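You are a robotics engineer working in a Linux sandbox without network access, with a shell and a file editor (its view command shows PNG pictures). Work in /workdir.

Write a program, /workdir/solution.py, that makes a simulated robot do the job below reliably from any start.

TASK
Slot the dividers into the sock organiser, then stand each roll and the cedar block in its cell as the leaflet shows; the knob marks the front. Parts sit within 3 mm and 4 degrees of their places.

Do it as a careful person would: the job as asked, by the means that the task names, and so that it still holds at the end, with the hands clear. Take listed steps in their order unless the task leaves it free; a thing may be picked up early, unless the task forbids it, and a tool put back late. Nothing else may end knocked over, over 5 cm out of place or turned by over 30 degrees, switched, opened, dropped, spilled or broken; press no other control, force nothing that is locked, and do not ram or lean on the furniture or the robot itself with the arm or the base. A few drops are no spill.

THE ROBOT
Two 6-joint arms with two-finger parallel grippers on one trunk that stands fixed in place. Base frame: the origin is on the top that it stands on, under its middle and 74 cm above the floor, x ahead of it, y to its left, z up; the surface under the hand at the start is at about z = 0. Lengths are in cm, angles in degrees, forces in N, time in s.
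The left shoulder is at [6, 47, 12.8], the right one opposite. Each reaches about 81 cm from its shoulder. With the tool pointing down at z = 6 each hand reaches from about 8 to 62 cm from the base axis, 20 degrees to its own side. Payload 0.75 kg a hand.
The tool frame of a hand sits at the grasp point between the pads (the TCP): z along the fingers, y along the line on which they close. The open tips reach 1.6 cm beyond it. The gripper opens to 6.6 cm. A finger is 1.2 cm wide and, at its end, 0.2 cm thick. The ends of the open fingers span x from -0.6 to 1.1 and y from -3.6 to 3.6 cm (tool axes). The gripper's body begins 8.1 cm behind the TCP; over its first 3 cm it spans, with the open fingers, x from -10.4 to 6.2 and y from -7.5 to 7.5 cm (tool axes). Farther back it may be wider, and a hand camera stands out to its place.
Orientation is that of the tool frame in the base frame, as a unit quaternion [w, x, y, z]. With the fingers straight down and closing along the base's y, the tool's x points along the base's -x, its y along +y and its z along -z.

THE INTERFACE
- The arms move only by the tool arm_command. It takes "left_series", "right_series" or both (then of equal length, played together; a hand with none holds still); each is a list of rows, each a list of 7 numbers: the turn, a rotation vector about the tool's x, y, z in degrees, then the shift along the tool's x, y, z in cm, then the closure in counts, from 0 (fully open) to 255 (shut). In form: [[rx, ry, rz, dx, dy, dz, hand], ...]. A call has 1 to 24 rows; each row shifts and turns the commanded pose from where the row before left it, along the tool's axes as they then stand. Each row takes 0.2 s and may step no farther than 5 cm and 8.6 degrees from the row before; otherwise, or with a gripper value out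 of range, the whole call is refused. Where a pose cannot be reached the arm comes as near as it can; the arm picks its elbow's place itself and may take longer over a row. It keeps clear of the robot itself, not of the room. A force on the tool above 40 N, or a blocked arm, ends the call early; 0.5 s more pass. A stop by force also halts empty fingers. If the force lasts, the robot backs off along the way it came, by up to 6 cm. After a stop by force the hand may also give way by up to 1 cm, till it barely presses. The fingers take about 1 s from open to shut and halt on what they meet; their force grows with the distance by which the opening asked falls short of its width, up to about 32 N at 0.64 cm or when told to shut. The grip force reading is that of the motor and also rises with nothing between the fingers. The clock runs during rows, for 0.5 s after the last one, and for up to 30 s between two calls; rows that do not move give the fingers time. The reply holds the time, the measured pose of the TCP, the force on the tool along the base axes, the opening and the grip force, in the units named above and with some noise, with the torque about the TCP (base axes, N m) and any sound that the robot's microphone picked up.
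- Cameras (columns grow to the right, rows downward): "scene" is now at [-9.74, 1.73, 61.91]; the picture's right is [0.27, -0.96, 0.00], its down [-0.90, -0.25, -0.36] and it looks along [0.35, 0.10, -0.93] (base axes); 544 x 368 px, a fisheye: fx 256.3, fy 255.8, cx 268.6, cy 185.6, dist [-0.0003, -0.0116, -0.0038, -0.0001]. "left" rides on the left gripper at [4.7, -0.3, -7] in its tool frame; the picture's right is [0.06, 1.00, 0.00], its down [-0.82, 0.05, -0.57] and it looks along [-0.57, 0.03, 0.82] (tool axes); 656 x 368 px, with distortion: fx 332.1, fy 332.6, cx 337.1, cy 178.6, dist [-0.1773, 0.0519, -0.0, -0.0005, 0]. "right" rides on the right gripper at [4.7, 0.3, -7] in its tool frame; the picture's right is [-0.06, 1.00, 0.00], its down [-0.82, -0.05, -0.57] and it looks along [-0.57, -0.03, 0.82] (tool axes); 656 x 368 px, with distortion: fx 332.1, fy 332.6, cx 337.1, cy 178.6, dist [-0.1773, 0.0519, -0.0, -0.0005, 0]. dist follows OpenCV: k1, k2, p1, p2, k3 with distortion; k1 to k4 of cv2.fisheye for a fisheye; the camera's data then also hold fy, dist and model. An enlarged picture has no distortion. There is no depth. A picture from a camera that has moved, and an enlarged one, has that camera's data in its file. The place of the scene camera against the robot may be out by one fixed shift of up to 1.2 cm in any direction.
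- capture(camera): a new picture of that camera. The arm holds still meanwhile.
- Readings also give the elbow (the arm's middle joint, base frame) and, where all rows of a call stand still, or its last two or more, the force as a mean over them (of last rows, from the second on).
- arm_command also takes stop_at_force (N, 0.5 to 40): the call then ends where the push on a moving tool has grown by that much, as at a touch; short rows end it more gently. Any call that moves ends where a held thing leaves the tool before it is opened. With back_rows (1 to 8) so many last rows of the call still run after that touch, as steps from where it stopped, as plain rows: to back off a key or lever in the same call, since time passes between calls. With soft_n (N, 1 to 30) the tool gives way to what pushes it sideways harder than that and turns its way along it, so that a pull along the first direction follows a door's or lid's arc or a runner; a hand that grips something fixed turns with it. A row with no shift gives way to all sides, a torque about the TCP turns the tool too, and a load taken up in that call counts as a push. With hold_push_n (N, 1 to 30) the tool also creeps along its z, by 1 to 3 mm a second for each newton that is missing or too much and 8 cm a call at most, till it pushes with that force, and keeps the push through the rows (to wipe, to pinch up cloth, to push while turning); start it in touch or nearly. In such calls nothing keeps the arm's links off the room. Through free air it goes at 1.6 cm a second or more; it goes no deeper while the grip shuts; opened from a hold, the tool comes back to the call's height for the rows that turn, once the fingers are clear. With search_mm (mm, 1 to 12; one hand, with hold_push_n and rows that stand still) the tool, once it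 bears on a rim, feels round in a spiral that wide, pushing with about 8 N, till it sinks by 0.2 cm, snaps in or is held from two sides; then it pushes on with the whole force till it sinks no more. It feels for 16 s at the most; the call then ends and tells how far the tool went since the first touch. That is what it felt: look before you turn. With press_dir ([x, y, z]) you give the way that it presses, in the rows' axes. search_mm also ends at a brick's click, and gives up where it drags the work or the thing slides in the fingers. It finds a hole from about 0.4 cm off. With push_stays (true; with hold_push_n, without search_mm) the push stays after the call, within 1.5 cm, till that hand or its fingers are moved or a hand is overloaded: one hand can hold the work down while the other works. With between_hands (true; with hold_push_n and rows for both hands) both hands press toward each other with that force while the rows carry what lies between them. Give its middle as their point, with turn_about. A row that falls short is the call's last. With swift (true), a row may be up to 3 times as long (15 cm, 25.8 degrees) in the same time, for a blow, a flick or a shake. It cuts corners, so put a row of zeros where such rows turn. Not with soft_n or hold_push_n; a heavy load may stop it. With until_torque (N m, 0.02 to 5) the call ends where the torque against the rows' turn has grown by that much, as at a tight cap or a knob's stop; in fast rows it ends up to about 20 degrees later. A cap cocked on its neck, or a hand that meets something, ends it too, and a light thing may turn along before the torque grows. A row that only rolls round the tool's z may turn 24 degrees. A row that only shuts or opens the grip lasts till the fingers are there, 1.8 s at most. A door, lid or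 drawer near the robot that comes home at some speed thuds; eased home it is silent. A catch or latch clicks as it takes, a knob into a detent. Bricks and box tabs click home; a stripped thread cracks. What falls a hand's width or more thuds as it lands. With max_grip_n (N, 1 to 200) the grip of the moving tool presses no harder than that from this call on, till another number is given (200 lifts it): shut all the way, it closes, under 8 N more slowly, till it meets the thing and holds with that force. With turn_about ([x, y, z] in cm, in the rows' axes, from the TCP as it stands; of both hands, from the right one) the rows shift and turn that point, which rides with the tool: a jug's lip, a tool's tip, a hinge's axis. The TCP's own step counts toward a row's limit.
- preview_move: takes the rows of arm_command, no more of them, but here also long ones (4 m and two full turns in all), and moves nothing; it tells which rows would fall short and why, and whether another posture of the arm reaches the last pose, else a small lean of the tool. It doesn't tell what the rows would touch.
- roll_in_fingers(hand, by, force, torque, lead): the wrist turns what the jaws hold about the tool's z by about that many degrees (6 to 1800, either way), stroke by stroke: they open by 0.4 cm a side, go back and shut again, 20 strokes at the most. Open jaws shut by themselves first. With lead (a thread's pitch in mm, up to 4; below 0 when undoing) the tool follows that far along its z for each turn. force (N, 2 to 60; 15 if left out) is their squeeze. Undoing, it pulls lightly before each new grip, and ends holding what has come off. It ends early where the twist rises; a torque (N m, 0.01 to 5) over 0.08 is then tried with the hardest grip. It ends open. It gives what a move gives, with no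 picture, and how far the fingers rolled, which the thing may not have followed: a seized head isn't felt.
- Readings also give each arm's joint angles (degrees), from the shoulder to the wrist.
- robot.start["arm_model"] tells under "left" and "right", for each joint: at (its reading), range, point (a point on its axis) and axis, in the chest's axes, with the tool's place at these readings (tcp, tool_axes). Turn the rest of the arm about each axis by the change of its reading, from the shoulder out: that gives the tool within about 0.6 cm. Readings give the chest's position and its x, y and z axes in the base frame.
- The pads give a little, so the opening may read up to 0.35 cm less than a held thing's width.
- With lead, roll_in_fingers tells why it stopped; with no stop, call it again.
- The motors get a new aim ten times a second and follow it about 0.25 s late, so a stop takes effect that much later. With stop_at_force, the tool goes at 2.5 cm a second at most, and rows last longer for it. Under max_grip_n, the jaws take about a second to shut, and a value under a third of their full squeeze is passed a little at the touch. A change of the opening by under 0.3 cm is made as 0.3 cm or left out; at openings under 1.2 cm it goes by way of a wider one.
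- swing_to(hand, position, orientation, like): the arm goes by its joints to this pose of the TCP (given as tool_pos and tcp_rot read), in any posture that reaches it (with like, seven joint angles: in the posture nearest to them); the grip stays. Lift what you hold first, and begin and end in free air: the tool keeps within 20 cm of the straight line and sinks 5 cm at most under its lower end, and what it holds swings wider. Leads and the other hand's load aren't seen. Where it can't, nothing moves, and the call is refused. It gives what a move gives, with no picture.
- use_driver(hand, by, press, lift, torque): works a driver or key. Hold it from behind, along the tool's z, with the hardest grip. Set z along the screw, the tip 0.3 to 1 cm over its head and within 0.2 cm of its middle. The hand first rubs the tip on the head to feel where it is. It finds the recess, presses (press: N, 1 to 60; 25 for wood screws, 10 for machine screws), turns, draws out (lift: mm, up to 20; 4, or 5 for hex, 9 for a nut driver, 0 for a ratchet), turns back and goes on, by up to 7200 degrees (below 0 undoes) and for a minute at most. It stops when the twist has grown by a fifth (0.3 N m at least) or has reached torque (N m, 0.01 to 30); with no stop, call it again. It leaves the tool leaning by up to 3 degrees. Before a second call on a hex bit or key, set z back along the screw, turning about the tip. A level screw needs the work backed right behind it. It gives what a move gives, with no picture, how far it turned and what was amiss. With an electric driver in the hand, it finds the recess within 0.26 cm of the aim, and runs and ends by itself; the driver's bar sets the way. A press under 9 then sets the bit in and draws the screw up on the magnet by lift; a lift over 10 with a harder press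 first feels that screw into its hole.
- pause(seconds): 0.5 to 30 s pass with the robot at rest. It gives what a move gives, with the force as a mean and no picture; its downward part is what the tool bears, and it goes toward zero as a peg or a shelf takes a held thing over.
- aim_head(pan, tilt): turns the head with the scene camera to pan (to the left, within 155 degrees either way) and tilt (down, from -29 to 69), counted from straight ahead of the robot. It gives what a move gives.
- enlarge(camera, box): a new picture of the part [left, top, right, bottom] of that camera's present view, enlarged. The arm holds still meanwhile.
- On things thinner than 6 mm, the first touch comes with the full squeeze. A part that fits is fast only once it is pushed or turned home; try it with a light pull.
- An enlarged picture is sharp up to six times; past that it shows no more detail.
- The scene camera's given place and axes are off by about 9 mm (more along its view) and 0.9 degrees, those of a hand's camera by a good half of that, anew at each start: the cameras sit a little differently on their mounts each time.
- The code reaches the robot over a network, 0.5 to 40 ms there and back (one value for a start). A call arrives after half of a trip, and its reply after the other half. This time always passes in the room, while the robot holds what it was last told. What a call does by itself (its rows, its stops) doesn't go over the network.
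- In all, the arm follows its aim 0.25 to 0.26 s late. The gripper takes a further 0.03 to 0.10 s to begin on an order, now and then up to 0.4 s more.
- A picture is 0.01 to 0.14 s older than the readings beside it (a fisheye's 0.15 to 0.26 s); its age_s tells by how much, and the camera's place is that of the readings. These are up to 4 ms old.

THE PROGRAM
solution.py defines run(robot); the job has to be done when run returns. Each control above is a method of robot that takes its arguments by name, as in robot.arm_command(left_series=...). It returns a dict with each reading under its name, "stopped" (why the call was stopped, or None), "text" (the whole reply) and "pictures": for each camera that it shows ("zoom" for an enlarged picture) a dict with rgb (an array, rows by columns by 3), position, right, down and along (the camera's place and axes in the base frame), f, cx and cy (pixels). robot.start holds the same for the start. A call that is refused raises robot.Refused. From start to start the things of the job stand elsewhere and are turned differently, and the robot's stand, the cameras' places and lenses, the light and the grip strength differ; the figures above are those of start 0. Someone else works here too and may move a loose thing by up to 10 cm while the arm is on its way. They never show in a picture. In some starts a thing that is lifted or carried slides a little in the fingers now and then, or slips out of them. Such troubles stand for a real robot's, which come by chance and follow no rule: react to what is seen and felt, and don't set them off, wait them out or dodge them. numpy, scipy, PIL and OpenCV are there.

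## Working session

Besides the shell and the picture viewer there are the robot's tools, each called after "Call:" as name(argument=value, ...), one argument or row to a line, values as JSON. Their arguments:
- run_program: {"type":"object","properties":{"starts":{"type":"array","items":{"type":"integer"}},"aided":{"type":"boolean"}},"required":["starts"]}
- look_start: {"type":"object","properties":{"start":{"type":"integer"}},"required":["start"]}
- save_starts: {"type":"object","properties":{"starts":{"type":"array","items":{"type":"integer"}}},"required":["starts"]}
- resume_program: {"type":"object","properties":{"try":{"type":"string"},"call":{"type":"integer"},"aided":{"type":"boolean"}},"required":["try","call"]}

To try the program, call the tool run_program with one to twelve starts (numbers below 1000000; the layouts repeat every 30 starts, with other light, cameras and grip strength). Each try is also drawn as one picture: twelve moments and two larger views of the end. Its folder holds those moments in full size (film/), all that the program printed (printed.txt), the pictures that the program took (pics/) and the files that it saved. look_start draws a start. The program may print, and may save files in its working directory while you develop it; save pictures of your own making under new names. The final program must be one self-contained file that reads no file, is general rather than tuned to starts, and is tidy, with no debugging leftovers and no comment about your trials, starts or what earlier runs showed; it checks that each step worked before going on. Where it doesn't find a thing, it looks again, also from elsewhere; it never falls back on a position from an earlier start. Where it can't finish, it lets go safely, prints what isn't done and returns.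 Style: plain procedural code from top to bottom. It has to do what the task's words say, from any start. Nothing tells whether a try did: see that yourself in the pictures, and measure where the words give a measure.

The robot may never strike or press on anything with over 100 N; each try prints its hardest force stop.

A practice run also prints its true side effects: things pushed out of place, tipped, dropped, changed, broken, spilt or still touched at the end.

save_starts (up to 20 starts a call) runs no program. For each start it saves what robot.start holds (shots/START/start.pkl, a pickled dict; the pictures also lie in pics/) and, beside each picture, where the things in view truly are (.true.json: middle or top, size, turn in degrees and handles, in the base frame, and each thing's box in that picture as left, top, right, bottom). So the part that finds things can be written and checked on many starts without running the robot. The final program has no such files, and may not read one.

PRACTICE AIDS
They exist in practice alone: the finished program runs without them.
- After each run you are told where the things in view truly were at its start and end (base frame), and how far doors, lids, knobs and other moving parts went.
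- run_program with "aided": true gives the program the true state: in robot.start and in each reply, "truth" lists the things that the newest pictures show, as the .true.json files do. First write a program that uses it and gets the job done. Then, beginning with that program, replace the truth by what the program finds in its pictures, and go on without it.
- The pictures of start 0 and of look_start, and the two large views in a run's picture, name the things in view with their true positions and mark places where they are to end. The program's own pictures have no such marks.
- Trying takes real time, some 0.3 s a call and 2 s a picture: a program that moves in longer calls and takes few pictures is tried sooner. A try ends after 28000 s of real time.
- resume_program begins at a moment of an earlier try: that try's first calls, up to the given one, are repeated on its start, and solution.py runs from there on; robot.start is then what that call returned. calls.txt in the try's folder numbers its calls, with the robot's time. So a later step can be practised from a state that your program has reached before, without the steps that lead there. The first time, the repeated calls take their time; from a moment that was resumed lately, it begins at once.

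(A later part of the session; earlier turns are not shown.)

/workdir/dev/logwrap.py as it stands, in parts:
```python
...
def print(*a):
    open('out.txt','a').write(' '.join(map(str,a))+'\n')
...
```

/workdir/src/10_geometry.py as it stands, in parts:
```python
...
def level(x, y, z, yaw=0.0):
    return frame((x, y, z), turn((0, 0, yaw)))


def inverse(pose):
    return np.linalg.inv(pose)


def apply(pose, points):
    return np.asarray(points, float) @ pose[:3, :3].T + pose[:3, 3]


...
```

```bash
cd /workdir && cat src/60_plan.py src/70_act.py src/90_run.py
```

```text
# ---------------------------------------------------------------- planning

def hand_points(width):
    """Points on the fingers, the gripper's body and its camera."""
    share = np.linspace(0, 0.5, 4)[:, None, None, None]
    parts = [(share * part[:, None] + (1 - share) * part).reshape(-1, 3) for part in (FINGER, KNUCKLE)]
    finger = np.vstack(parts) + (0, width / 2, 0)
    body = np.mgrid[-10.4:6.2:9j, -7.5:7.5:7j, -8.1:-8.1:1j].reshape(3, -1).T
    return np.vstack([finger, finger * (1, -1, 1), body, CAMERA_BODY])


def clearance(state, points, apart_from):
    """How far each point keeps from the table, the things on it and what stands behind the organiser."""
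    behind = apply(inverse(state['backdrop']), points)
    gaps = np.minimum(points[:, 2], 0.3 * behind[:, 2] - behind[:, 0])
    for thing in state['things']:
        if 'pose' in thing and thing is not apart_from:
            corners = corners_of([thing])
            near = ((points > corners.min(axis=0) - 2) & (points < corners.max(axis=0) + 2)).all(axis=1)
            if near.any():
                gaps[near] = np.minimum(gaps[near], -depth_in(points[near], thing))
    return gaps


def grips_of(thing):
    """Tool poses in a thing's frame, each with its cost, the cheapest first."""
    if thing['kind'] in ROLLS:
        spots, tilts = [(0, 0, thing['shape']['height'] / 2 - 1.75)], range(-45, 46, 5)
    else:
        alongs = (-10, -3.5, 3.5, 10) if thing['kind'] == 'long' else (-6, -0.8, 0, 0.8, 6)
        spots, tilts = [(along, 0, 0.3) for along in alongs], range(-25, 26, 5)
    grips = [((tilt / (12 if thing['kind'] in ROLLS else 9)) ** 2 + (spot[0] / 4) ** 2, frame(spot, tool_turn(0, tilt)) @ frame(-TIP))
             for spot in spots for tilt in tilts]
    return sorted(grips, key=lambda grip: grip[0])


def postures(state, arm, thing, pose, grip, width):
    """The ways to have a grip on a thing at a pose: cost, the pose with the thing turned alike, and the wrist's roll."""
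    load, points, found = apply(inverse(grip), thing['shape']['corners']), hand_points(width), []
    for yaw in range(0, 360, 15 if thing['kind'] in ROLLS else 180):
        turned = pose @ level(0, 0, 0, yaw)
        tool = turned @ grip
        high = solve_joints(arm, lifted(tool, load, CLEAR + 1)) if tool[2, 2] < -0.6 and abs(tool[2, 1]) < 0.2 else None
        low = solve_joints(arm, tool) if can_hold(arm, high) else None
        gap = clearance(state, apply(tool, points), thing).min() if can_hold(arm, low) else 0
        if gap > 0.1:
            found.append(((low[5] / 70) ** 2 + (25 / high[2]) ** 4 + 0.4 / min(gap, 1.5), turned, low[5]))
    return found


def plan_transfer(state, thing, start, goal):
    """The cheapest way for one arm to take a thing from one pose to another."""
    best, shape = {'cost': np.inf}, thing['shape']
    for cost, grip in grips_of(thing):
        for arm in (state[hand] for hand in HANDS if cost + 1 < best['cost']):
            ends = postures(state, arm, thing, goal, grip, shape['release'])
            for first, begin, roll in postures(state, arm, thing, start, grip, shape['approach']) if ends else []:
                for second, end, later in ends:
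                    total = cost + first + second + ((later - roll) / 120) ** 2
                    if total < best['cost'] and (thing['kind'] in ROLLS or abs(later - roll) < 150):
                        best = {'cost': total, 'arm': arm, 'grip': grip, 'start': begin, 'goal': end}
    return best


def stopovers(state, thing):
    """Free places where one arm can leave a thing for the other."""
    if thing['kind'] in ROLLS:
        places = [level(-INSIDE[0] - 9, y, thing['shape']['height'] / 2) for y in (-6, 0, 6)]
    else:
        places = [level(0, y, ASTRIDE) for y in (-3.5, -1.5, 1.5, 3.5) if thing['kind'] == 'short']
    taken = [other['pose'] for other in state['things'] if 'pose' in other and other['kind'] in (*ROLLS, thing['kind'])]
    places = [state['organiser']['pose'] @ place for place in places]
    return [place for place in places if all(apart(place, pose) > 6.5 for pose in taken)]


def slots_of(kind):
    height = FLOOR + BOARD_HEIGHT / 2
    return {'long': [level(x, 0, height, 90) for x in LONG_SLOTS[::-1]],
            'short': [level(0, y, height) for y in SHORT_SLOTS]}.get(kind, [])


def plan_step(state, thing):
    """The next transfer that brings a thing to its place, directly or by way of a stopover."""
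    goal = state['organiser']['pose'] @ thing['place']
    best = plan_transfer(state, thing, thing['pose'], goal)
    for place in stopovers(state, thing) if best['cost'] > RELAY_COST + 3 else []:
        second = plan_transfer(state, thing, place, goal)
        first = plan_transfer(state, thing, thing['pose'], place) if second['cost'] < best['cost'] else second
        if first['cost'] + second['cost'] + RELAY_COST < best['cost']:
            best = {**first, 'cost': first['cost'] + second['cost'] + RELAY_COST}
    return best if 'arm' in best else None


# ---------------------------------------------------------------- picking and placing

def find_mount(arm, views):
    """Learn how the hand's camera sits from the outlines of the fingers; tells whether both of them showed."""
    camera, trials = arm['camera'], []
    given = arm['pose'] @ inverse(forward(arm, arm['angles'])[0]) @ camera_pose(views[-1])
    for doubt in (0.45, 0.7, 1):
        camera['pose'] = given
        fit(views, [arm], [], [(camera, spread_of((doubt, doubt, 2 * doubt), 0.3, given[:3, :3]))], 3000)
        trials.append((arm['support'], inverse(arm['pose']) @ camera['pose']))
    support, arm['mount'] = max(trials, key=lambda trial: trial[0])
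    return support > 0.55


def calibrate(state, arm):
    """Learn where the hand's camera is, and the arm's errors from the organiser; tells whether that worked."""
    organiser, side, views = state['organiser'], np.sign(arm['points'][0, 1]), []
    for x, y, yaw in ((-5, 9, -40), (2, 12, -100)):
        travel(state, arm, organiser['pose'] @ frame((x, y * side, 20), tool_turn(yaw * side, 5)))
        take_readings(state, state['robot'].pause(seconds=0.5))
        views.append({**take_picture(state, arm['name']), 'angles': arm['angles']})
    shown = find_mount(arm, views)
    for view in views if shown else []:
        set_angles(arm, view['angles'])
        shown = observe(state, [view], [organiser], [], 1000)
    if shown:
        learn_grey(state, views[-1])
    park(state, arm)
    return shown


def grip_spread(arm, doubt, swing):
    """The freedom of a held thing: it slides along the pads and swings about the fingertips, a roll less than a divider."""
    angles = np.array([1.5 * doubt, swing, 0.5 * doubt]) * (0.25 if arm['held']['kind'] in ROLLS else 1)
    spread = spread_of(np.array([0.3, 0.08, 0.3]) * doubt, angles, arm['pose'][:3, :3])
    lever = arm['held']['pose'][:3, 3] - apply(arm['pose'], TIP)
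    spread[:3, 3:] = np.radians(np.cross(spread[3:, 3:].T, lever)).T
    return spread


def follow_slide(arm, view):
    """The held thing may have slid down in the fingers: put it at the depth at which the hand's camera shows it best."""
    thing, trials = arm['held'], []
    for slide in (0, 0.4, 0.8, 1.2, 1.6):
        trial = {**thing, 'pose': raised(thing['pose'], -slide)}
        centre_on_spiral([view], trial, [arm])
        fit([view], [trial], [arm], [(trial, grip_spread(arm, 0.5, 3))], 20)
        trials.append((max(trial['support'], SEEN) - 0.05 * bool(slide), slide))
    thing['pose'] = raised(thing['pose'], -max(trials)[1])


def look(state, arm, thing, spread):
    """Measure a thing and what stands round it with the hand's camera and a second one; tells whether they were there."""
    around = [other for other in state['things'] if other is not thing and 'pose' in other
              and apart(other['pose'], thing['pose']) < (24 if other is state['organiser'] else 13)]
    free = [(thing, spread)] + [(other, standing_spread(0.15, 0.3)) for other in around if not other.get('carrier')]
    second = state.get('watcher') or 'scene'
    shown = corners_of([thing] + around) if second == 'scene' else apply(thing['pose'], thing['shape']['corners'] * 1.4)
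    views = [take_picture(state, arm['name']), take_picture(state, second, shown)]
    if arm['held']:
        follow_slide(arm, views[0])
    return observe(state, views, [thing] + around, free)


def holds(arm, thing):
    return abs(arm['width'] + 0.13 - thing['shape']['width']) < 0.1 + 0.1 * thing['shape']['width']


def check_grip(state, arm, doubt, swing):
    """Measure how the held thing lies in the fingers; tells whether it is still there."""
    thing = arm['held']
    return holds(arm, thing) and any(look(state, arm, thing, grip_spread(arm, doubt * wider, swing * wider)) for wider in (1, 3))


def let_go(state, arm, width):
    """Open the fingers and draw them up."""
    set_opening(state, arm, width)
    if arm['held']:
        arm['held']['carrier'], arm['held'] = None, None
    lift(state, arm, 4)


def is_astride(state, thing, pose):
    """Whether a thing, at that pose, is a short divider half way down on the long ones."""
    return thing['kind'] == 'short' and is_inside(state, pose) and ASTRIDE - 1.2 < pose[2, 3] < ON_RIMS - 0.4


def pick(state, arm, thing, grip):
    """Take a thing up; tells what went wrong, if anything did."""
    set_opening(state, arm, thing['shape']['approach'])
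    if travel(state, arm, raised(thing['pose'] @ grip, 3.6)):
        return 'the hand could not get to it'
    thing.update(carrier=None, placed=False)
    thing.pop('phase', None)
    if not look(state, arm, thing, standing_spread(0.5, 1)):
        state['mirages'].append(thing['pose'])
        forget(thing)
        return 'it was not where it had been'
    lower(state, arm, thing['pose'] @ grip, 0.9, 0.15)
    set_opening(state, arm, 0)
    if not holds(arm, thing):
        let_go(state, arm, thing['shape']['approach'])
        return 'the fingers missed it'
    held = inverse(arm['pose']) @ thing['pose']
    held[1, 3] -= apply(held @ grip, TIP)[1]
    thing.update(carrier=arm, grip=held, origin=thing['pose'])
    arm['held'] = thing
    lift(state, arm, 1.3 if is_astride(state, thing, thing['origin']) else 4)
    return None if holds(arm, thing) else 'it slipped out of the fingers'


def tool_for(state, thing, place, height):
    """The tool pose that has the held thing at some height over a place in the organiser's frame."""
    return raised(state['organiser']['pose'] @ place, height) @ inverse(thing['grip'])


def miss_of(state, thing, place):
    return offset(inverse(state['organiser']['pose']) @ thing['pose'], place)


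def post_watcher(state, arm, place):
    """A short divider shows edge-on to its own hand and to the scene camera, so the other hand looks from the side."""
    other = state[OTHER[arm['name']]]
    side = np.sign(other['points'][0, 1])
    pose = state['organiser']['pose'] @ frame((0, place[1, 3] + 21 * side, 21), tool_turn(-90 * side, 45))
    set_opening(state, other, OPENING)
    state['watcher'] = None if travel(state, other, pose) else other['name']


def straighten(state, arm, thing, gate, grip):
    """Rest a divider that has swung in the fingers on the rims beside a gate, which turns it level again."""
    level_grip = inverse(frame(apply(inverse(thing['grip']), TIP), grip[:3, :3]) @ frame(-TIP))
    dip = (inverse(level_grip) @ thing['grip'])[2, 0]
    shift = -np.sign(dip) * 0.7 if thing['kind'] == 'long' else np.sign(gate[0, 0]) * 0.9
    thing['grip'], rest = level_grip, gate @ level(shift, 0, 0)
    move(state, arm, [in_reach(arm, tool_for(state, thing, rest, height + 14 * abs(dip))) for height in (1.5, 0.6)], 1.5)
    lower(state, arm, tool_for(state, thing, rest, 0), 0.6)
    lift(state, arm, 2)
    check_grip(state, arm, 1, 3)


def enter(state, arm, thing, place, grip, height):
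    """Lower a held divider past a height at which it meets slots, trying anew while it catches on them."""
    gate = raised(place, height - place[2, 3])
    for _ in range(12):
        for depth, least in ((0.9, 0.38), (1.8, 1.0)):
            lower(state, arm, tool_for(state, thing, gate, -depth), 0.35)
            if not check_grip(state, arm, 0.4, 3):
                return False
            if corners_of([thing])[:, 2].max() > height + BOARD_HEIGHT / 2 - least:
                break
        else:
            return True
        lift(state, arm, 2.2 - miss_of(state, thing, gate)[2])
        if height == ON_RIMS and np.linalg.norm(offset(inverse(thing['grip']), grip)[3:]) > 6:
            straighten(state, arm, thing, gate, grip)
        move(state, arm, [in_reach(arm, tool_for(state, thing, gate, above)) for above in (2.3, 1.5)], 1.5)
        if not check_grip(state, arm, 0.4, 1.5):
            return False
    return False


def bring(state, arm, thing, place):
    """Carry the held thing over a place, which may have moved with the organiser; tells whether it is seen there."""
    above = frame((0.8 * (thing['kind'] == 'short'), 0, FLOOR + thing['shape']['height'] / 2 - place[2, 3])) @ place
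    for _ in range(2):
        if travel(state, arm, tool_for(state, thing, above, 7)) or not holds(arm, thing):
            return False
        if thing['kind'] == 'short':
            post_watcher(state, arm, place)
        if check_grip(state, arm, 1, 3):
            return True
        park(state, state[OTHER[arm['name']]])
        find_organiser(state)
    return False


def slide(state, arm, thing, place):
    """Shift a short divider along the long ones to a place; drawing it off them could drag them out of their slots.

    It leans on the way, so that it bridges the notches that it passes.
    """
    post_watcher(state, arm, place)
    end, way = raised(place, ASTRIDE + 1.5 - place[2, 3]), miss_of(state, thing, place)[1]
    leaning = [nudge(end, np.array([0, share * way, 0, 15 * np.sign(way), 0, 0])) for share in (1, 0.5, 0)]
    poses = [tool_for(state, thing, pose, 0) for pose in leaning + [end]]
    return not move(state, arm, poses, 0.8) and check_grip(state, arm, 1, 3)


def put(state, arm, thing, place, grip):
    """Set the held thing down at a place in the organiser's frame; tells what went wrong, if anything did."""
    if not (slide if is_astride(state, thing, thing['origin']) else bring)(state, arm, thing, place):
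        return 'it did not get over its place'
    if thing['kind'] in ROLLS:
        lower(state, arm, tool_for(state, thing, place, 1.2), 1.0)
        if not check_grip(state, arm, 0.5, 2):
            return 'it was lost from sight on the way down'
        lower(state, arm, tool_for(state, thing, place, 0.1), 0.4, 0.11)
    else:
        heights = [height for height in GATES[thing['kind']] if place[2, 3] < height - 0.5 < thing['pose'][2, 3]]
        if not all(enter(state, arm, thing, place, grip, height) for height in heights):
            return 'it did not go into its slots'
        lower(state, arm, tool_for(state, thing, place, -0.1), 0.6)
    let_go(state, arm, thing['shape']['release'])
    thing['pose'] = state['organiser']['pose'] @ place
    if not look(state, arm, thing, spread_of((0.2, 0.2, 0.05 if thing['kind'] in ROLLS else 0.3), 0.5)):
        return 'it was not where it had been put'
    return None


def put_back(state, arm, thing):
    """Leave a thing where it was taken from, or astride where it is, if it is still in the fingers."""
    kept, rest = holds(arm, thing), thing['origin']
    if kept and is_astride(state, thing, thing['pose']):
        rest = raised(thing['pose'], ASTRIDE - thing['pose'][2, 3])
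    elif kept:
        travel(state, arm, raised(rest, 3) @ inverse(thing['grip']))
    if kept:
        lower(state, arm, rest @ inverse(thing['grip']), 0.4, 0.15)
    let_go(state, arm, thing['shape']['release'])
    thing['pose'] = rest
    if not kept:
        forget(thing)


# ---------------------------------------------------------------- the job

def is_placed(state, thing, tolerance):
    """Whether a thing is in its place; a divider's slots fix it sideways better than the cameras can tell."""
    miss = miss_of(state, thing, thing['place'])
    if thing['kind'] in ROLLS:
        return np.linalg.norm(miss[:3]) < tolerance and lean_of(thing['pose']) < 3
    return np.hypot(*miss[:2]) < 0.8 and miss[2] < 0.2 and lean_of(thing['pose']) < 1.5


def transfer(state, thing):
    """Bring a thing one step nearer to its place; tells what went wrong, if anything did."""
    step = plan_step(state, thing)
    if step is None:
        return UNREACHABLE
    arm, place = step['arm'], inverse(state['organiser']['pose']) @ step['goal']
    park(state, state[OTHER[arm['name']]])
    thing['pose'] = step['start']
    trouble = pick(state, arm, thing, step['grip']) or put(state, arm, thing, place, step['grip'])
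    state['watcher'] = None
    if arm['held']:
        put_back(state, arm, thing)
    if not trouble and is_placed(state, thing, SET_WITHIN):
        thing.update(placed=True, carrier=state['organiser'])
        if thing['kind'] not in ROLLS:
            thing['pose'] = state['organiser']['pose'] @ place
    return trouble


def find_cells(state):
    """Read the leaflet behind the organiser with the scene camera or, failing that, with a hand's."""
    cells = None
    for y in (-14, 14):
        cells = cells or read_leaflet(table_view(state, apply(state['backdrop'], (7, y, 0))[:2], (8, 24)))
    for hand, places in (('right', (-27, -19, -9)), ('left', (27, 19, 9))):
        for y in places:
            if not cells:
                travel(state, state[hand], in_reach(state[hand], state['backdrop'] @ frame((-14, y, 22), tool_turn(0, 18))))
                cells = read_leaflet(take_picture(state, hand))
        park(state, state[hand])
    return cells


def finish(state, thing):
    """Work on a thing till it is in its place; tells what stands in the way, if it can't be done."""
    for _ in range(8):
        if 'pose' not in thing:
            find_things(state, [hand_view(state, patch) for patch in PATCHES])
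        if 'pose' not in thing:
            return 'it was not found'
        sliding = is_astride(state, thing, thing['pose'])
        trouble = transfer(state, thing)
        if trouble == UNREACHABLE:
            return trouble
        if (trouble or sliding) and not survey(state):
            return 'the organiser was lost from sight'
        if thing.get('placed'):
            return None
    return trouble or 'it did not come to rest in its place'


def unplaced(things):
    return [thing for thing in things if not thing.get('placed')]


def get_ready(state):
    """Find the things and calibrate both hands; tells what went wrong, if anything did."""
    for pan, tilt in HEAD_POSES:
        take_readings(state, state['robot'].aim_head(pan=pan, tilt=tilt))
        if survey(state) and all(calibrate(state, state[hand]) for hand in HANDS[::-1]):
            return None
    return 'the cameras could not make out the organiser'


def fill(state, dividers, rolls):
    """Slot the dividers in, then stand the rolls; after each round, check all of them with the hands clear."""
    for _ in range(6):
        state['mirages'] = []
        if 'place' not in rolls[0]:
            for roll, cell in zip(rolls, find_cells(state) or []):
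                roll['place'] = level(*cell, FLOOR + roll['shape']['height'] / 2)
        for thing in unplaced(dividers) or unplaced(rolls):
            thing['trouble'] = finish(state, thing) if 'place' in thing else 'the leaflet could not be read'
            if not thing.get('placed') and thing['kind'] not in ROLLS:
                break
        if not survey(state):
            return 'the organiser was lost from sight'
        for thing in dividers + rolls:
            thing['placed'] = 'pose' in thing and 'place' in thing and is_placed(state, thing, KEPT_WITHIN)
        if not unplaced(dividers + rolls):
            break
    return None


def run(robot):
    organiser = {'kind': 'organiser', 'shape': organiser_shape()}
    dividers = [{'kind': 'long', 'shape': divider_shape(27.8, SHORT_SLOTS, 1), 'place': place} for place in slots_of('long')]
    dividers += [{'kind': 'short', 'shape': divider_shape(19.8, LONG_SLOTS, -1), 'place': place} for place in slots_of('short')]
    rolls = [{'kind': kind, 'shape': roll_shape(kind)} for kind in CONTENTS]
    state = {'robot': robot, 'eye': {'correction': np.eye(4)}, 'organiser': organiser, 'things': [organiser, *dividers, *rolls],
             'mirages': [], **{hand: make_arm(robot.start, hand) for hand in HANDS}}

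    try:
        trouble = get_ready(state) or fill(state, dividers, rolls)
    except robot.Refused as refusal:
        trouble = f'the robot refused a call ({refusal})'
        take_readings(state, robot.pause(seconds=0.5))
        for arm in (state[hand] for hand in HANDS):
            arm['aim'] = arm['angles']
            if arm['held']:
                put_back(state, arm, arm['held'])
            park(state, arm)

    if trouble:
        print(f'Stopped early: {trouble}.')
    for thing in unplaced(dividers + rolls):
        name = 'block' if thing['kind'] == 'cedar' else 'roll' if thing['kind'] in ROLLS else 'divider'
        print(f"Not done: a {thing['kind']} {name}; {thing.get('trouble') or 'it is not in its place'}.")
    if not trouble and not unplaced(dividers + rolls):
        print('Done: all dividers and rolls are in their places.')
```

```bash
cd /workdir && cat dev/sum2.py && ls dev && ls runs/033_start122 && ls runs | cut -d_ -f1 | uniq -c | tail -16
```

```text
exec(open('dev/lib.py').read())
import re
def finals(log):
    seen={}
    T=next(r['truth'] for n,k,r in log[::-1] if n=='enlarge' and r.get('truth') and any(t['name']=='sock organiser' for t in r['truth']) and len(r['truth'])>13)
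    o=[t for t in T if t['name']=='sock organiser'][0]; O=level(*o['centre'][:2],0,o['yaw']+90)@level(1.175,0,0)
    longs=[apply(inverse(O),t['centre']) for t in T if t['name']=='short divider']
    out=[]
    for t in T:
        if 'roll' in t['name'] or 'cedar' in t['name']:
            p=apply(inverse(O),t['centre']); out.append(min(np.hypot(p[0]-x,p[1]-y) for x in(-20/3,0,20/3) for y in(-10.5,-3.5,3.5,10.5)))
    return np.sort(out)[::-1]
for d in sorted(glob.glob('runs/'+sys.argv[1]+'_start*')):
    L=open(d+'/out.txt').read().split('\n')
    try: f=finals(pickle.load(open(d+'/log.pkl','rb')))[:4]
    except StopIteration: f=''
    print('##',d[5:],[l[:60] for l in L if l.startswith(('Done','Not','cpu'))][:3],f,'transfers',sum(l.startswith('=====') for l in L))
    last=None; shown=0
    def show(s):
        global shown; shown+=1
        if shown<=int(sys.argv[2] if len(sys.argv)>2 else 8): print('  ',s[:150])
    for l in L:
        if l.startswith('====='): last=l
        if l.startswith(('STOP','SOUND','LOOKFAIL','STRAIGHT','HAND_V')): show(l[:110])
        if l.startswith('RESULT'):
            n=int(l.split()[1])-int(last.split()[1]); kind=last.split()[2]
            if ' None ' not in l[:20] or n>(85 if kind in('long','short') else 45) or 'False' in l and abs(float(re.findall(r'est \[ *([-\d\.]+)',l)[0]))<12 and kind in ROLLS: show(' '.join(last.split()[1:4]+last.split()[5:7])+f' -> {n} '+l.split(None,2)[2][:110])
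        if l.startswith('SURVEY') and "[]" not in l: show(l)
an1.py
an10.py
an11.py
an12.py
an2.py
an3.py
an4.py
an5.py
an6.py
an7.py
an8.py
an9.py
base.py
col.py
col1.py
collect.py
ed.py
err1.py
exp1.py
exp2.py
exp3.py
exp4.py
exp5.py
exp6.py
exp7.py
feas.py
fing0.py
fing1.py
fing2.py
g1.py
g2.py
grid.py
head0.py
hooks.py
judge.py
kin.py
lay.py
lay1.py
leaf.pkl
leaf1.py
leaf2.py
leaftest.py
leafzoom.py
lib.py
logwrap.py
mont.py
mount.py
mount2.py
org1.pkl
org1.py
plan1.py
plot.py
prof1.py
prof2.py
replay.py
srch1.py
st1.py
st2.py
st3.py
st4.py
st5.py
st6.py
sum2.py
summ.py
t1.py
t10.py
t11.py
t12.py
t13.py
t14.py
t15.py
t16.py
t17.py
t18.py
t19.py
t2.py
t20.py
t21.py
t22.py
t3.py
t4.py
t5.py
t6.py
t7.py
t8.py
t9.py
top1.py
top2.py
vis0.py
calls.txt
film
film.png
pics
printed.txt
solution.py
      8 025
      4 026
     12 027
      4 028
     12 029
      2 030
     10 031
      1 032
     12 033
      1 034
      1 035
```

```bash
cd /workdir && cat dev/logwrap.py dev/hooks.py && python3 dev/sum2.py 031 2>&1 | tail -60
```

```text
import pickle, time
np.set_printoptions(precision=2,suppress=True,linewidth=200)
class Log:
    def __init__(s,robot): s.robot=robot; s.log=[('start',{},robot.start)]; s.start=robot.start; s.Refused=robot.Refused
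    def __getattr__(s,n):
        def f(**k):
            r=getattr(s.robot,n)(**k); s.log.append((n,k,{**r,'pictures':{c:{a:b for a,b in p.items() if a!='rgb'} for c,p in r.get('pictures',{}).items()}}))
            if r.get('stopped'): print('STOP',len(s.log)-1,r['stopped'])
            if 'sound' in r.get('text','') or 'thud' in r.get('text',''): print('SOUND',len(s.log)-1,[l for l in r['text'].split('\n') if 'sound' in l or 'thud' in l])
            return r
        return f
    def save(s): pickle.dump(s.log,open('log.pkl','wb'))
_p=print
def print(*a):
    open('out.txt','a').write(' '.join(map(str,a))+'\n')
_run=run
def run(robot):
    robot=Log(robot); t0=time.process_time(); t1=time.time()
    try: _run(robot)
    finally: robot.save(); print('cpu',round(time.process_time()-t0),'wall',round(time.time()-t1))
def describe(p):
    g=p['grip']; return f"{p['arm']['name'][0]} c{p['cost']:.1f} al{apply(g,TIP)[0]:.1f} ti{np.degrees(np.arctan2(g[0,2],-g[2,2])):.0f} yaw{yaw_of(p['start']):.0f}>{yaw_of(p['goal']):.0f} {p['start'][:2,3].round()}>{p['goal'][:2,3].round()}"
_fit=fit; _n=[0]; DBG={'save':True}
def overlay(view,things,scenery,scale=1.0):
    im=cv2.resize(np.ascontiguousarray(view['rgb'][:,:,::-1]),None,fx=scale,fy=scale,interpolation=cv2.INTER_CUBIC)
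    for k,t in enumerate(things):
        r=visible_edges(view,t,scenery)
        for a in project(view,view['camera']['pose'],r[:,0]):
            cv2.circle(im,tuple((((a+.5)*scale-.5)*8).astype(int).tolist()),5,[(0,0,255),(0,255,0),(255,255,0),(255,0,255),(0,255,255)][k%5],-1,cv2.LINE_AA,3)
    return im
def now(): return len(DBG['state']['robot'].log)
def fit(views,things,scenery,free,guesses=120):
    old=[b['pose'].copy() for b,_ in free]
    c=_fit(views,things,scenery,free,guesses); _n[0]+=1
    if len(views)<3:
        print(f'  fit@{now()}',' '.join(f"{t.get('kind',t.get('name'))[:3]}:{t['seen']}/{t['support']:.2f}" for t in things),'|',' '.join(f"{b.get('name',b.get('kind','cam'))[:3]}{offset(b['pose'],o)}" for (b,_),o in list(zip(free,old))[:3]))
        for i,v in enumerate(views): cv2.imwrite(f'fit{now():04d}_{i}.jpg',overlay(v,things,scenery),[1,88])
    return c
def truth_of(state,thing):
    """truth of thing relative to the organiser, from the newest reply"""
    if 'pose' not in thing: return 'no pose'
    mine=inverse(state['organiser']['pose'])@thing['pose']; s=f"{thing['kind']} est {mine[:3,3]} lean {lean_of(mine):.1f}"
    T=next((r['truth'] for _,_,r in state['robot'].log[::-1] if r.get('truth')),None)
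    if T is None: return s
    o=next(t for _,_,r in state['robot'].log[::-1] for t in r.get('truth',[]) if t['name']=='sock organiser')
    O=level(*o['centre'][:2],0,o['yaw']+90)@level(1.175,0,0)
    t=min(T,key=lambda t:np.linalg.norm(apply(inverse(O),t['centre'])-mine[:3,3])+(t['name']=='sock organiser')*9)
    return s+f" err {mine[:3,3]-apply(inverse(O),t['centre'])} tilt {t['tilt']}"
def wrap(name,after=None,before=None):
    f=globals()[name]
    def g(*a,**k):
        b=before(*a) if before else None
        r=f(*a,**k)
        if after: after(r,b,*a)
        return r
    globals()[name]=g
def _snap(state,arm,thing,spread):
    pickle.dump(({k:v for k,v in state.items() if k!='robot'},arm,thing,spread),open(f'look{now():04d}.pkl','wb'))
    return thing['grip'] if thing.get('carrier') is arm else None
wrap('take_readings',None,lambda state,r:DBG.update(state=state))
wrap('look',lambda r,b,state,arm,thing,sp:print('look' if r else 'LOOKFAIL',now(),truth_of(state,thing),f"sup {thing['support']:.2f}",'' if b is None else f"slid {offset(thing['grip'],b)[[0,2,4]]}"),_snap)
wrap('plan_step',lambda r,b,state,thing:print('=====',now(),thing['kind'],describe(r) if r else None))
wrap('transfer',lambda r,b,state,thing:print('RESULT',now(),r,thing.get('placed'),truth_of(state,thing)))
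wrap('lower',lambda r,b,state,arm,pose,*a:print('  lowered',now(),offset(arm['pose'],pose),arm['force']))
wrap('rate',lambda r,b,state,views,thing:print('  rate',truth_of(state,thing),round(float(r),2)))
wrap('survey',lambda r,b,state:print('SURVEY',now(),r,'lost',[t['kind'] for t in state['things'] if 'pose' not in t]))
for _name in ('straighten','put_back','hand_view'): wrap(_name,None,lambda *a,_name=_name:print(_name.upper(),now()))
## 031_start100 ['Done: all dividers and rolls are in their places.', 'cpu 108 wall 754'] [0.15 0.15 0.12 0.1 ] transfers 20
   293 white r al0.0 ti25 -> 36 None False white est [6.78 3.74 4.39] lean 0.1 err [ 0.05 -0.06 -0.01] tilt 0
   329 white l al0.0 ti0 -> 36 None False white est [6.82 3.36 4.41] lean 0.1 err [-0.   -0.04  0.01] tilt 0
   622 green l al0.0 ti-5 -> 31 None False green est [-6.55 10.36  4.39] lean 0.1 err [ 0.02 -0.04 -0.01] tilt 0
## 031_start103 ['Done: all dividers and rolls are in their places.', 'cpu 108 wall 723'] [0.2  0.19 0.16 0.12] transfers 19
   LOOKFAIL 460 black est [-10.47 -30.99   4.  ] lean 0.0 err [-2.79  1.31  0.  ] tilt 0 sup 0.12 
   454 black r al0.0 ti20 -> 6 it was not where it had been None no pose
## 031_start42 ['Done: all dividers and rolls are in their places.', 'cpu 119 wall 820'] [0.19 0.16 0.12 0.1 ] transfers 22
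   360 white l al0.0 ti10 -> 33 None False white est [6.78 3.33 4.41] lean 0.1 err [-0.04  0.03  0.01] tilt 0
   LOOKFAIL 638 yellow est [-18.97  -0.     3.62] lean 0.3 err [ 1.71 -9.5   0.02] tilt 0 sup 0.02 
   631 yellow l al0.0 ti-5 -> 7 it was not where it had been None no pose
## 031_start43 ['Done: all dividers and rolls are in their places.', 'cpu 119 wall 767'] [0.21 0.17 0.16 0.1 ] transfers 21
   334 white l al0.0 ti0 -> 35 None False white est [ 6.83 10.41  4.41] lean 0.1 err [0.01 0.01 0.01] tilt 0
   369 white l al0.0 ti0 -> 30 None False white est [ 6.67 10.31  4.42] lean 0.0 err [-0.05  0.01  0.02] tilt 0
   LOOKFAIL 646 green est [  6.02 -30.93   4.  ] lean 0.0 err [ 1.99 -6.03  0.  ] tilt 0 sup 0.10 
   640 green r al0.0 ti5 -> 6 it was not where it had been None no pose
## 031_start44 ['Done: all dividers and rolls are in their places.', 'cpu 83 wall 611'] [0.16 0.16 0.16 0.14] transfers 15
## 031_start45 ['Done: all dividers and rolls are in their places.', 'cpu 121 wall 830'] [0.21 0.16 0.12 0.12] transfers 22
   535 yellow r al0.0 ti-15 -> 40 None False yellow est [-6.71  3.25  4.4 ] lean 0.1 err [-0.03  0.05 -0.  ] tilt 0
   STOP 688 stopped in row 6 (right hand): the held thing left the tool; the commanded pose is now the measured o
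   677 cedar r al0.0 ti0 -> 14 it did not get over its place None no pose
   760 red r al0.0 ti5 -> 32 None False red est [  6.83 -10.44   4.59] lean 0.2 err [ 0.01  0.06 -0.01] tilt 0
## 031_start46 ['Done: all dividers and rolls are in their places.', 'cpu 110 wall 776'] [0.28 0.19 0.16 0.12] transfers 20
   STRAIGHTEN 95
   380 white l al0.0 ti0 -> 33 None False white est [ 6.8  10.38  4.42] lean 0.0 err [-0.02 -0.12  0.02] tilt 0
   413 white l al0.0 ti0 -> 33 None False white est [ 6.85 10.43  4.41] lean 0.2 err [ 0.02 -0.07  0.01] tilt 0
## 031_start47 ['Done: all dividers and rolls are in their places.', 'cpu 111 wall 776'] [0.19 0.15 0.14 0.1 ] transfers 21
   LOOKFAIL 462 black est [-18.88   0.09   3.6 ] lean 0.0 err [ 4.4  -5.51 -0.  ] tilt 0 sup 0.00 
   455 black l al0.0 ti0 -> 7 it was not where it had been None no pose
   470 black l al0.0 ti0 -> 31 None False black est [ 0.09 10.34  4.38] lean 0.1 err [ 0.06 -0.06 -0.02] tilt 0
   724 red r al0.0 ti5 -> 34 None False red est [  6.85 -10.54   4.59] lean 0.1 err [ 0.02  0.06 -0.01] tilt 0
## 031_start48 ['Done: all dividers and rolls are in their places.', 'cpu 100 wall 690'] [0.23 0.15 0.12 0.12] transfers 18
## 031_start50 ['Done: all dividers and rolls are in their places.', 'cpu 111 wall 743'] [0.19 0.19 0.12 0.11] transfers 20
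   344 white l al0.0 ti0 -> 33 None False white est [ 6.77 10.34  4.4 ] lean 0.2 err [-0.06 -0.06  0.  ] tilt 0
   LOOKFAIL 510 yellow est [-10.38 -39.1    4.  ] lean 0.0 err [-8.91 -1.6   0.  ] tilt 0 sup 0.05 
   505 yellow r al0.0 ti-20 -> 5 it was not where it had been None no pose
   517 yellow r al0.0 ti15 -> 31 None False yellow est [-6.54  3.61  4.38] lean 0.1 err [ 0.04  0.01 -0.02] tilt 0
```

```bash
cd /workdir && cat > dev/bias.py <<'EOF'
exec(open('dev/lib.py').read())
import collections
rows=[]
for run in sys.argv[1:]:
  for d in sorted(glob.glob('runs/'+run+'_start*')):
    try: log=pickle.load(open(d+'/log.pkl','rb'))
    except Exception: continue
    try: T=next(r['truth'] for n,k,r in log[::-1] if n=='enlarge' and r.get('truth') and any(t['name']=='sock organiser' for t in r['truth']) and len(r['truth'])>13)
    except StopIteration: continue
    o=[t for t in T if t['name']=='sock organiser'][0]; O=level(*o['centre'][:2],0,o['yaw']+90)@level(1.175,0,0)
    for t in T:
        if 'roll' in t['name'] or 'cedar' in t['name']:
            p=apply(inverse(O),t['centre'])
            c=min(((x,y) for x in(-20/3,0,20/3) for y in(-10.5,-3.5,3.5,10.5)),key=lambda c:np.hypot(p[0]-c[0],p[1]-c[1]))
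            e=p[:2]-c
            if np.hypot(*e)<1: rows.append((d[5:],t['name'],(round(c[0],1),c[1]),*e))
print(len(rows))
for key in (1,2):
    g=collections.defaultdict(list)
    for r in rows: g[r[key]].append(r[3:])
    for k,v in sorted(g.items()):
        v=np.array(v); n=np.hypot(*v.T)
        print(k,len(v),'mean',v.mean(0).round(3),'sd',v.std(0).round(3),'max',n.max().round(2),'>0.2:',(n>0.2).sum())
for r in sorted(rows,key=lambda r:-np.hypot(*r[3:]))[:14]: print(r[:3],np.round(r[3:],2))
EOF
python3 dev/bias.py 030 031 027 028 026
```

```text
270
cedar block 30 mean [ 0.02 -0.02] sd [0.08 0.08] max 0.23 >0.2: 4
rolled tie 60 mean [ 0.09 -0.01] sd [0.07 0.08] max 0.28 >0.2: 6
sock roll 180 mean [0.03 0.01] sd [0.08 0.08] max 0.26 >0.2: 14
(-6.7, -3.5) 30 mean [ 0.02 -0.02] sd [0.08 0.08] max 0.23 >0.2: 4
(-6.7, 3.5) 30 mean [0.05 0.01] sd [0.07 0.07] max 0.22 >0.2: 1
(-6.7, 10.5) 30 mean [-0.    0.03] sd [0.07 0.06] max 0.2 >0.2: 1
(0, -10.5) 30 mean [0.07 0.  ] sd [0.07 0.07] max 0.23 >0.2: 3
(0, 3.5) 30 mean [ 0.02 -0.01] sd [0.08 0.1 ] max 0.25 >0.2: 4
(0, 10.5) 30 mean [0.01 0.03] sd [0.08 0.1 ] max 0.23 >0.2: 5
(6.7, -10.5) 30 mean [ 0.11 -0.03] sd [0.07 0.08] max 0.28 >0.2: 3
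(6.7, 3.5) 30 mean [0.08 0.03] sd [0.08 0.09] max 0.26 >0.2: 3
(6.7, 10.5) 30 mean [ 0.05 -0.01] sd [0.07 0.06] max 0.19 >0.2: 0
('031_start46', 'rolled tie', (6.7, -10.5)) [0.26 0.1 ]
('027_start35', 'rolled tie', (6.7, -10.5)) [ 0.26 -0.1 ]
('027_start39', 'sock roll', (6.7, 3.5)) [ 0.26 -0.  ]
('028_start49', 'sock roll', (6.7, 3.5)) [ 0.16 -0.2 ]
('028_start49', 'sock roll', (0, 3.5)) [ 0.23 -0.1 ]
('027_start31', 'sock roll', (0, 10.5)) [-0.06  0.22]
('031_start48', 'cedar block', (-6.7, -3.5)) [-0.11 -0.2 ]
('027_start36', 'rolled tie', (0, -10.5)) [0.23 0.  ]
('027_start39', 'rolled tie', (0, -10.5)) [0.23 0.  ]
('027_start36', 'cedar block', (-6.7, -3.5)) [ 0.09 -0.2 ]
('026_start29', 'sock roll', (-6.7, 3.5)) [0.09 0.2 ]
('027_start39', 'cedar block', (-6.7, -3.5)) [ 0.19 -0.1 ]
('031_start45', 'sock roll', (0, 3.5)) [-0.07 -0.2 ]
('026_start29', 'sock roll', (0, 3.5)) [-0.07  0.2 ]
```

```bash
cd /workdir && cat > dev/bias2.py <<'EOF'
import re,glob,sys,collections,numpy as np
g=collections.defaultdict(list)
for run in sys.argv[1:]:
  for d in sorted(glob.glob('runs/'+run+'_start*')):
    for l in open(d+'/out.txt'):
        m=re.match(r'RESULT \d+ None (\w+) (\w+) est \[(.*?)\] lean .* err \[(.*?)\]',l)
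        if m and m[2] not in('long','short'):
            e=np.array(m[3].split(),float); r=np.array(m[4].split(),float)
            if abs(e[0])<8:
                c=min(((x,y) for x in(-20/3,0,20/3) for y in(-10.5,-3.5,3.5,10.5)),key=lambda c:np.hypot(e[0]-c[0],e[1]-c[1]))
                g[m[2],round(c[0],1),c[1]].append([*(e[:2]-c),*r[:2],m[1]=='True'])
for k,v in sorted(g.items()):
    v=np.array(v); print(k,len(v),'est',v[:,:2].mean(0).round(3),v[:,:2].std(0).round(3),'err',v[:,2:4].mean(0).round(3),v[:,2:4].std(0).round(3),'ok',v[:,4].mean().round(2))
EOF
python3 dev/bias2.py 030 031 027 028 026; grep -n "red" runs/031_start46/out.txt | tail -22 | cut -c1-200
```

```text
('black', 0, 3.5) 34 est [ 0.006 -0.027] [0.088 0.087] err [0.012 0.002] [0.049 0.048] ok 0.91
('black', 0, 10.5) 36 est [-0.005 -0.018] [0.082 0.087] err [ 0.006 -0.036] [0.043 0.04 ] ok 0.86
('cedar', -6.7, -3.5) 34 est [ 0.02  -0.016] [0.054 0.061] err [0.003 0.01 ] [0.045 0.043] ok 1.0
('green', -6.7, 10.5) 33 est [ 0.043 -0.005] [0.059 0.058] err [ 0.03  -0.033] [0.043 0.036] ok 0.91
('purple', 0, -10.5) 33 est [0.08  0.026] [0.052 0.053] err [0.    0.022] [0.058 0.034] ok 0.91
('red', 6.7, -10.5) 36 est [ 0.093 -0.008] [0.059 0.059] err [-0.037  0.018] [0.051 0.043] ok 0.83
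('white', 6.7, 3.5) 38 est [0.074 0.033] [0.108 0.113] err [-0.022 -0.007] [0.047 0.044] ok 0.79
('white', 6.7, 10.5) 37 est [ 0.045 -0.064] [0.074 0.057] err [-0.024 -0.033] [0.041 0.047] ok 0.81
('yellow', -6.7, 3.5) 36 est [0.06  0.004] [0.062 0.078] err [ 0.012 -0.01 ] [0.047 0.04 ] ok 0.83
671:look 778 red est [ -2.27 -22.57   4.2 ] lean 0.0 err [-0.09 -0.07  0.  ] tilt 0 sup 0.85 
672:  lowered 783 [-0.09 -0.   -0.17 -0.17 -0.02  0.21] [2.  0.5 4.2]
673:  fit@788 red:132/0.76 | red[-0.04 -0.   -0.02  0.02  0.33 -0.  ]
674:  fit@788 red:134/0.66 | red[-0.23  0.02  0.27 -0.02  0.14 -0.  ]
675:  fit@788 red:134/0.29 | red[ 0.03  0.    0.14 -0.   -0.03  0.  ]
676:  fit@788 red:134/0.28 | red[ 0.22 -0.    0.11 -0.    0.34 -0.  ]
677:  fit@788 red:134/0.30 | red[0.17 0.   0.16 0.01 0.01 0.  ]
678:  fit@788 red:170/0.76 org:637/0.79 lon:110/0.49 sho:130/0.74 sho:115/0.75 pur:120/0.73 | rig[-0.    0.04  0.03  0.06 -0.03  0.  ] red[-0.04  0.05  0.01  0.14  0.33  0.01] org[-0.01  0.01  0.    0
679:look 788 red est [  6.61 -10.41  11.07] lean 1.0 err [-0.02 -0.11 -0.03] tilt 1 sup 0.76 slid [0.04 0.02 0.35]
680:  lowered 795 [-0.12 -0.02 -0.15 -0.11  0.05 -0.02] [-6.3 -4.9  1.2]
681:  fit@797 red:132/0.76 | red[-0.01  0.    0.    0.02  0.14  0.  ]
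682:  fit@797 red:134/0.62 | red[-0.2   0.02  0.27 -0.02 -0.2   0.  ]
683:  fit@797 red:134/0.30 | red[ 0.03  0.    0.16  0.    0.04 -0.  ]
684:  fit@797 red:134/0.30 | red[ 0.2   0.01  0.12 -0.    0.28 -0.  ]
685:  fit@797 red:134/0.29 | red[ 0.18  0.    0.18  0.   -0.    0.  ]
686:  fit@797 red:153/0.74 org:548/0.77 lon:119/0.53 sho:124/0.75 sho:109/0.74 pur:120/0.72 | rig[-0.   -0.01  0.05  0.06 -0.03 -0.04] red[-0.01 -0.    0.05  0.07  0.07 -0.04] org[-0.02 -0.01  0.    0
687:look 797 red est [  6.55 -10.51   5.68] lean 0.1 err [-0.07 -0.11 -0.02] tilt 0 sup 0.74 slid [ 0.01 -0.    0.1 ]
688:  lowered 800 [ 0.08 -0.01  0.02  0.09  0.04 -0.1 ] [1.2 1.1 4.2]
689:  fit@804 red:201/0.81 org:616/0.77 lon:110/0.49 sho:141/0.74 sho:115/0.73 pur:120/0.72 | rig[-0.01  0.04  0.02  0.04 -0.04 -0.03] red[-0.    0.06  0.    0.01  0.23  0.  ] org[-0. -0.  0.  0.  0. 
690:look 804 red est [  6.83 -10.52   4.58] lean 0.2 err [-0.09 -0.12 -0.02] tilt 0 sup 0.81 
691:RESULT 804 None True red est [  6.83 -10.52   4.58] lean 0.2 err [-0.09 -0.12 -0.02] tilt 0
706:  rate red est [  6.76 -10.52   4.58] lean 0.2 err [-0.16 -0.12 -0.02] tilt 0 0.96
```

```bash
cd /workdir && cat > dev/bias3.py <<'EOF'
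import re,glob,sys,collections,numpy as np
g=collections.defaultdict(list); A=[]
vec=lambda s:np.array(s.split(),float)
for run in sys.argv[1:]:
  for d in sorted(glob.glob('runs/'+run+'_start*')):
    low=[]; looks=[]; head=None
    for l in open(d+'/out.txt'):
        if l.startswith('====='): head=l.split(); low=[]; looks=[]
        m=re.match(r'  lowered \d+ \[(.*?)\] \[(.*?)\]',l)
        if m: low.append((vec(m[1]),vec(m[2])))
        m=re.match(r'look \d+ \w+ est \[(.*?)\] lean (\S+) err \[(.*?)\]',l)
        if m: looks.append((vec(m[1]),float(m[2]),vec(m[3])))
        m=re.match(r'RESULT \d+ None (\w+) (\w+) est \[(.*?)\] lean .* err \[(.*?)\]',l)
        if m and m[2] not in('long','short'):
            e=vec(m[3]); r=vec(m[4])
            if abs(e[0])<8 and len(low)==3:
                c=min(((x,y) for x in(-20/3,0,20/3) for y in(-10.5,-3.5,3.5,10.5)),key=lambda c:np.hypot(e[0]-c[0],e[1]-c[1]))
                tilt=float(head[6][2:]); 
                row=[*(e[:2]-c),*(e[:2]-r[:2]-c),*low[-1][0][:3],*looks[-2][2][:2],tilt,low[-1][1][2]]
                g[m[2],round(c[0],1),c[1],head[3]].append(row); A.append(row)
np.set_printoptions(precision=2,suppress=True,linewidth=200)
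print('est xy | true xy | lowered xyz | look err xy | tilt | fz')
for k,v in sorted(g.items()):
    v=np.array(v); print(k,len(v),v.mean(0),'\n'+' '*30,v.std(0))
A=np.array(A); print(A.mean(0),A.std(0)); print(np.corrcoef(A.T)[:4])
EOF
python3 dev/bias3.py 030 031 027 028 026
```

```text
est xy | true xy | lowered xyz | look err xy | tilt | fz
('black', 0, 3.5, 'l') 4 [ 0.03  0.05  0.03  0.1   0.01 -0.   -0.01 -0.03 -0.04  1.25  5.4 ] 
                               [0.07 0.06 0.07 0.07 0.06 0.04 0.05 0.02 0.05 2.17 2.63]
('black', 0, 3.5, 'r') 30 [ 0.   -0.04 -0.01 -0.05  0.02 -0.   -0.04  0.03  0.03 12.67  4.32] 
                               [ 0.09  0.09  0.1   0.1   0.06  0.05  0.09  0.06  0.08 11.6   2.04]
('black', 0, 10.5, 'l') 28 [-0.   -0.   -0.01  0.04  0.01  0.01  0.01 -0.01 -0.03  0.    5.6 ] 
                               [0.08 0.08 0.09 0.1  0.06 0.05 0.06 0.06 0.05 0.   3.15]
('black', 0, 10.5, 'r') 8 [-0.02 -0.07 -0.02 -0.06  0.01 -0.02 -0.03  0.03  0.02 15.    3.7 ] 
                               [ 0.08  0.09  0.1   0.08  0.04  0.06  0.06  0.07  0.04 14.14  3.14]
('cedar', -6.7, -3.5, 'r') 34 [ 0.02 -0.02  0.02 -0.03  0.01  0.01  0.01 -0.01  0.01 -1.62  4.49] 
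                               [0.05 0.06 0.08 0.08 0.05 0.04 0.05 0.05 0.04 3.14 2.18]
('green', -6.7, 10.5, 'l') 28 [ 0.03 -0.01 -0.    0.03 -0.02  0.   -0.02  0.   -0.02 -4.64  6.28] 
                               [0.06 0.06 0.07 0.07 0.05 0.04 0.05 0.04 0.03 1.29 2.15]
('green', -6.7, 10.5, 'r') 5 [ 0.09  0.    0.11  0.02  0.02  0.    0.04 -0.05 -0.03 13.    5.26] 
                               [0.05 0.04 0.04 0.04 0.03 0.06 0.04 0.04 0.04 8.12 1.92]
('purple', 0, -10.5, 'r') 33 [ 0.08  0.03  0.08  0.    0.01 -0.01  0.02 -0.05 -0.01 -0.15  5.57] 
                               [0.05 0.05 0.08 0.07 0.04 0.05 0.05 0.06 0.04 0.86 2.84]
('red', 6.7, -10.5, 'r') 36 [ 0.09 -0.01  0.13 -0.03  0.02  0.    0.   -0.08  0.02  5.56  5.44] 
                               [0.06 0.06 0.07 0.08 0.05 0.05 0.04 0.05 0.05 1.57 2.56]
('white', 6.7, 3.5, 'l') 10 [ 0.12 -0.05  0.12 -0.05 -0.03 -0.05  0.   -0.05  0.05  9.5   5.91] 
                               [0.17 0.14 0.15 0.14 0.07 0.07 0.02 0.05 0.04 7.23 2.61]
('white', 6.7, 3.5, 'r') 28 [ 0.06  0.06  0.09  0.07 -0.    0.   -0.02 -0.06 -0.04 25.    3.83] 
                               [0.07 0.08 0.08 0.1  0.05 0.05 0.06 0.05 0.05 5.82 2.09]
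('white', 6.7, 10.5, 'l') 31 [ 0.05 -0.07  0.07 -0.04  0.    0.    0.04 -0.04  0.03  0.16  5.48] 
                               [0.07 0.05 0.07 0.06 0.06 0.04 0.05 0.03 0.05 0.88 2.53]
('white', 6.7, 10.5, 'r') 6 [ 0.04 -0.04  0.06 -0.01  0.01 -0.04 -0.03 -0.04 -0.07 27.5   3.3 ] 
                               [0.08 0.06 0.1  0.08 0.07 0.03 0.06 0.04 0.04 2.5  2.36]
('yellow', -6.7, 3.5, 'l') 13 [ 0.07  0.01  0.04  0.02  0.    0.    0.04 -0.03 -0.   -3.46  5.72] 
                               [0.07 0.07 0.08 0.08 0.06 0.04 0.04 0.05 0.04 2.31 1.36]
('yellow', -6.7, 3.5, 'r') 23 [ 0.06  0.    0.05  0.01  0.01  0.    0.01 -0.02 -0.02 -6.74  4.93] 
                               [ 0.06  0.08  0.06  0.1   0.05  0.05  0.06  0.04  0.04 12.65  3.14]
[ 0.05 -0.01  0.05 -0.    0.01 -0.    0.   -0.03 -0.    4.24  5.1 ] [ 0.08  0.08  0.1   0.09  0.05  0.05  0.06  0.06  0.06 11.16  2.62]
[[ 1.    0.16  0.85  0.12  0.56 -0.1   0.14 -0.35 -0.1  -0.03  0.23]
 [ 0.16  1.    0.12  0.87 -0.11  0.65 -0.05 -0.12 -0.34  0.09  0.  ]
 [ 0.85  0.12  1.    0.04  0.48 -0.14  0.19 -0.61 -0.05  0.02  0.18]
 [ 0.12  0.87  0.04  1.   -0.11  0.63 -0.04  0.   -0.49  0.04  0.02]]
```

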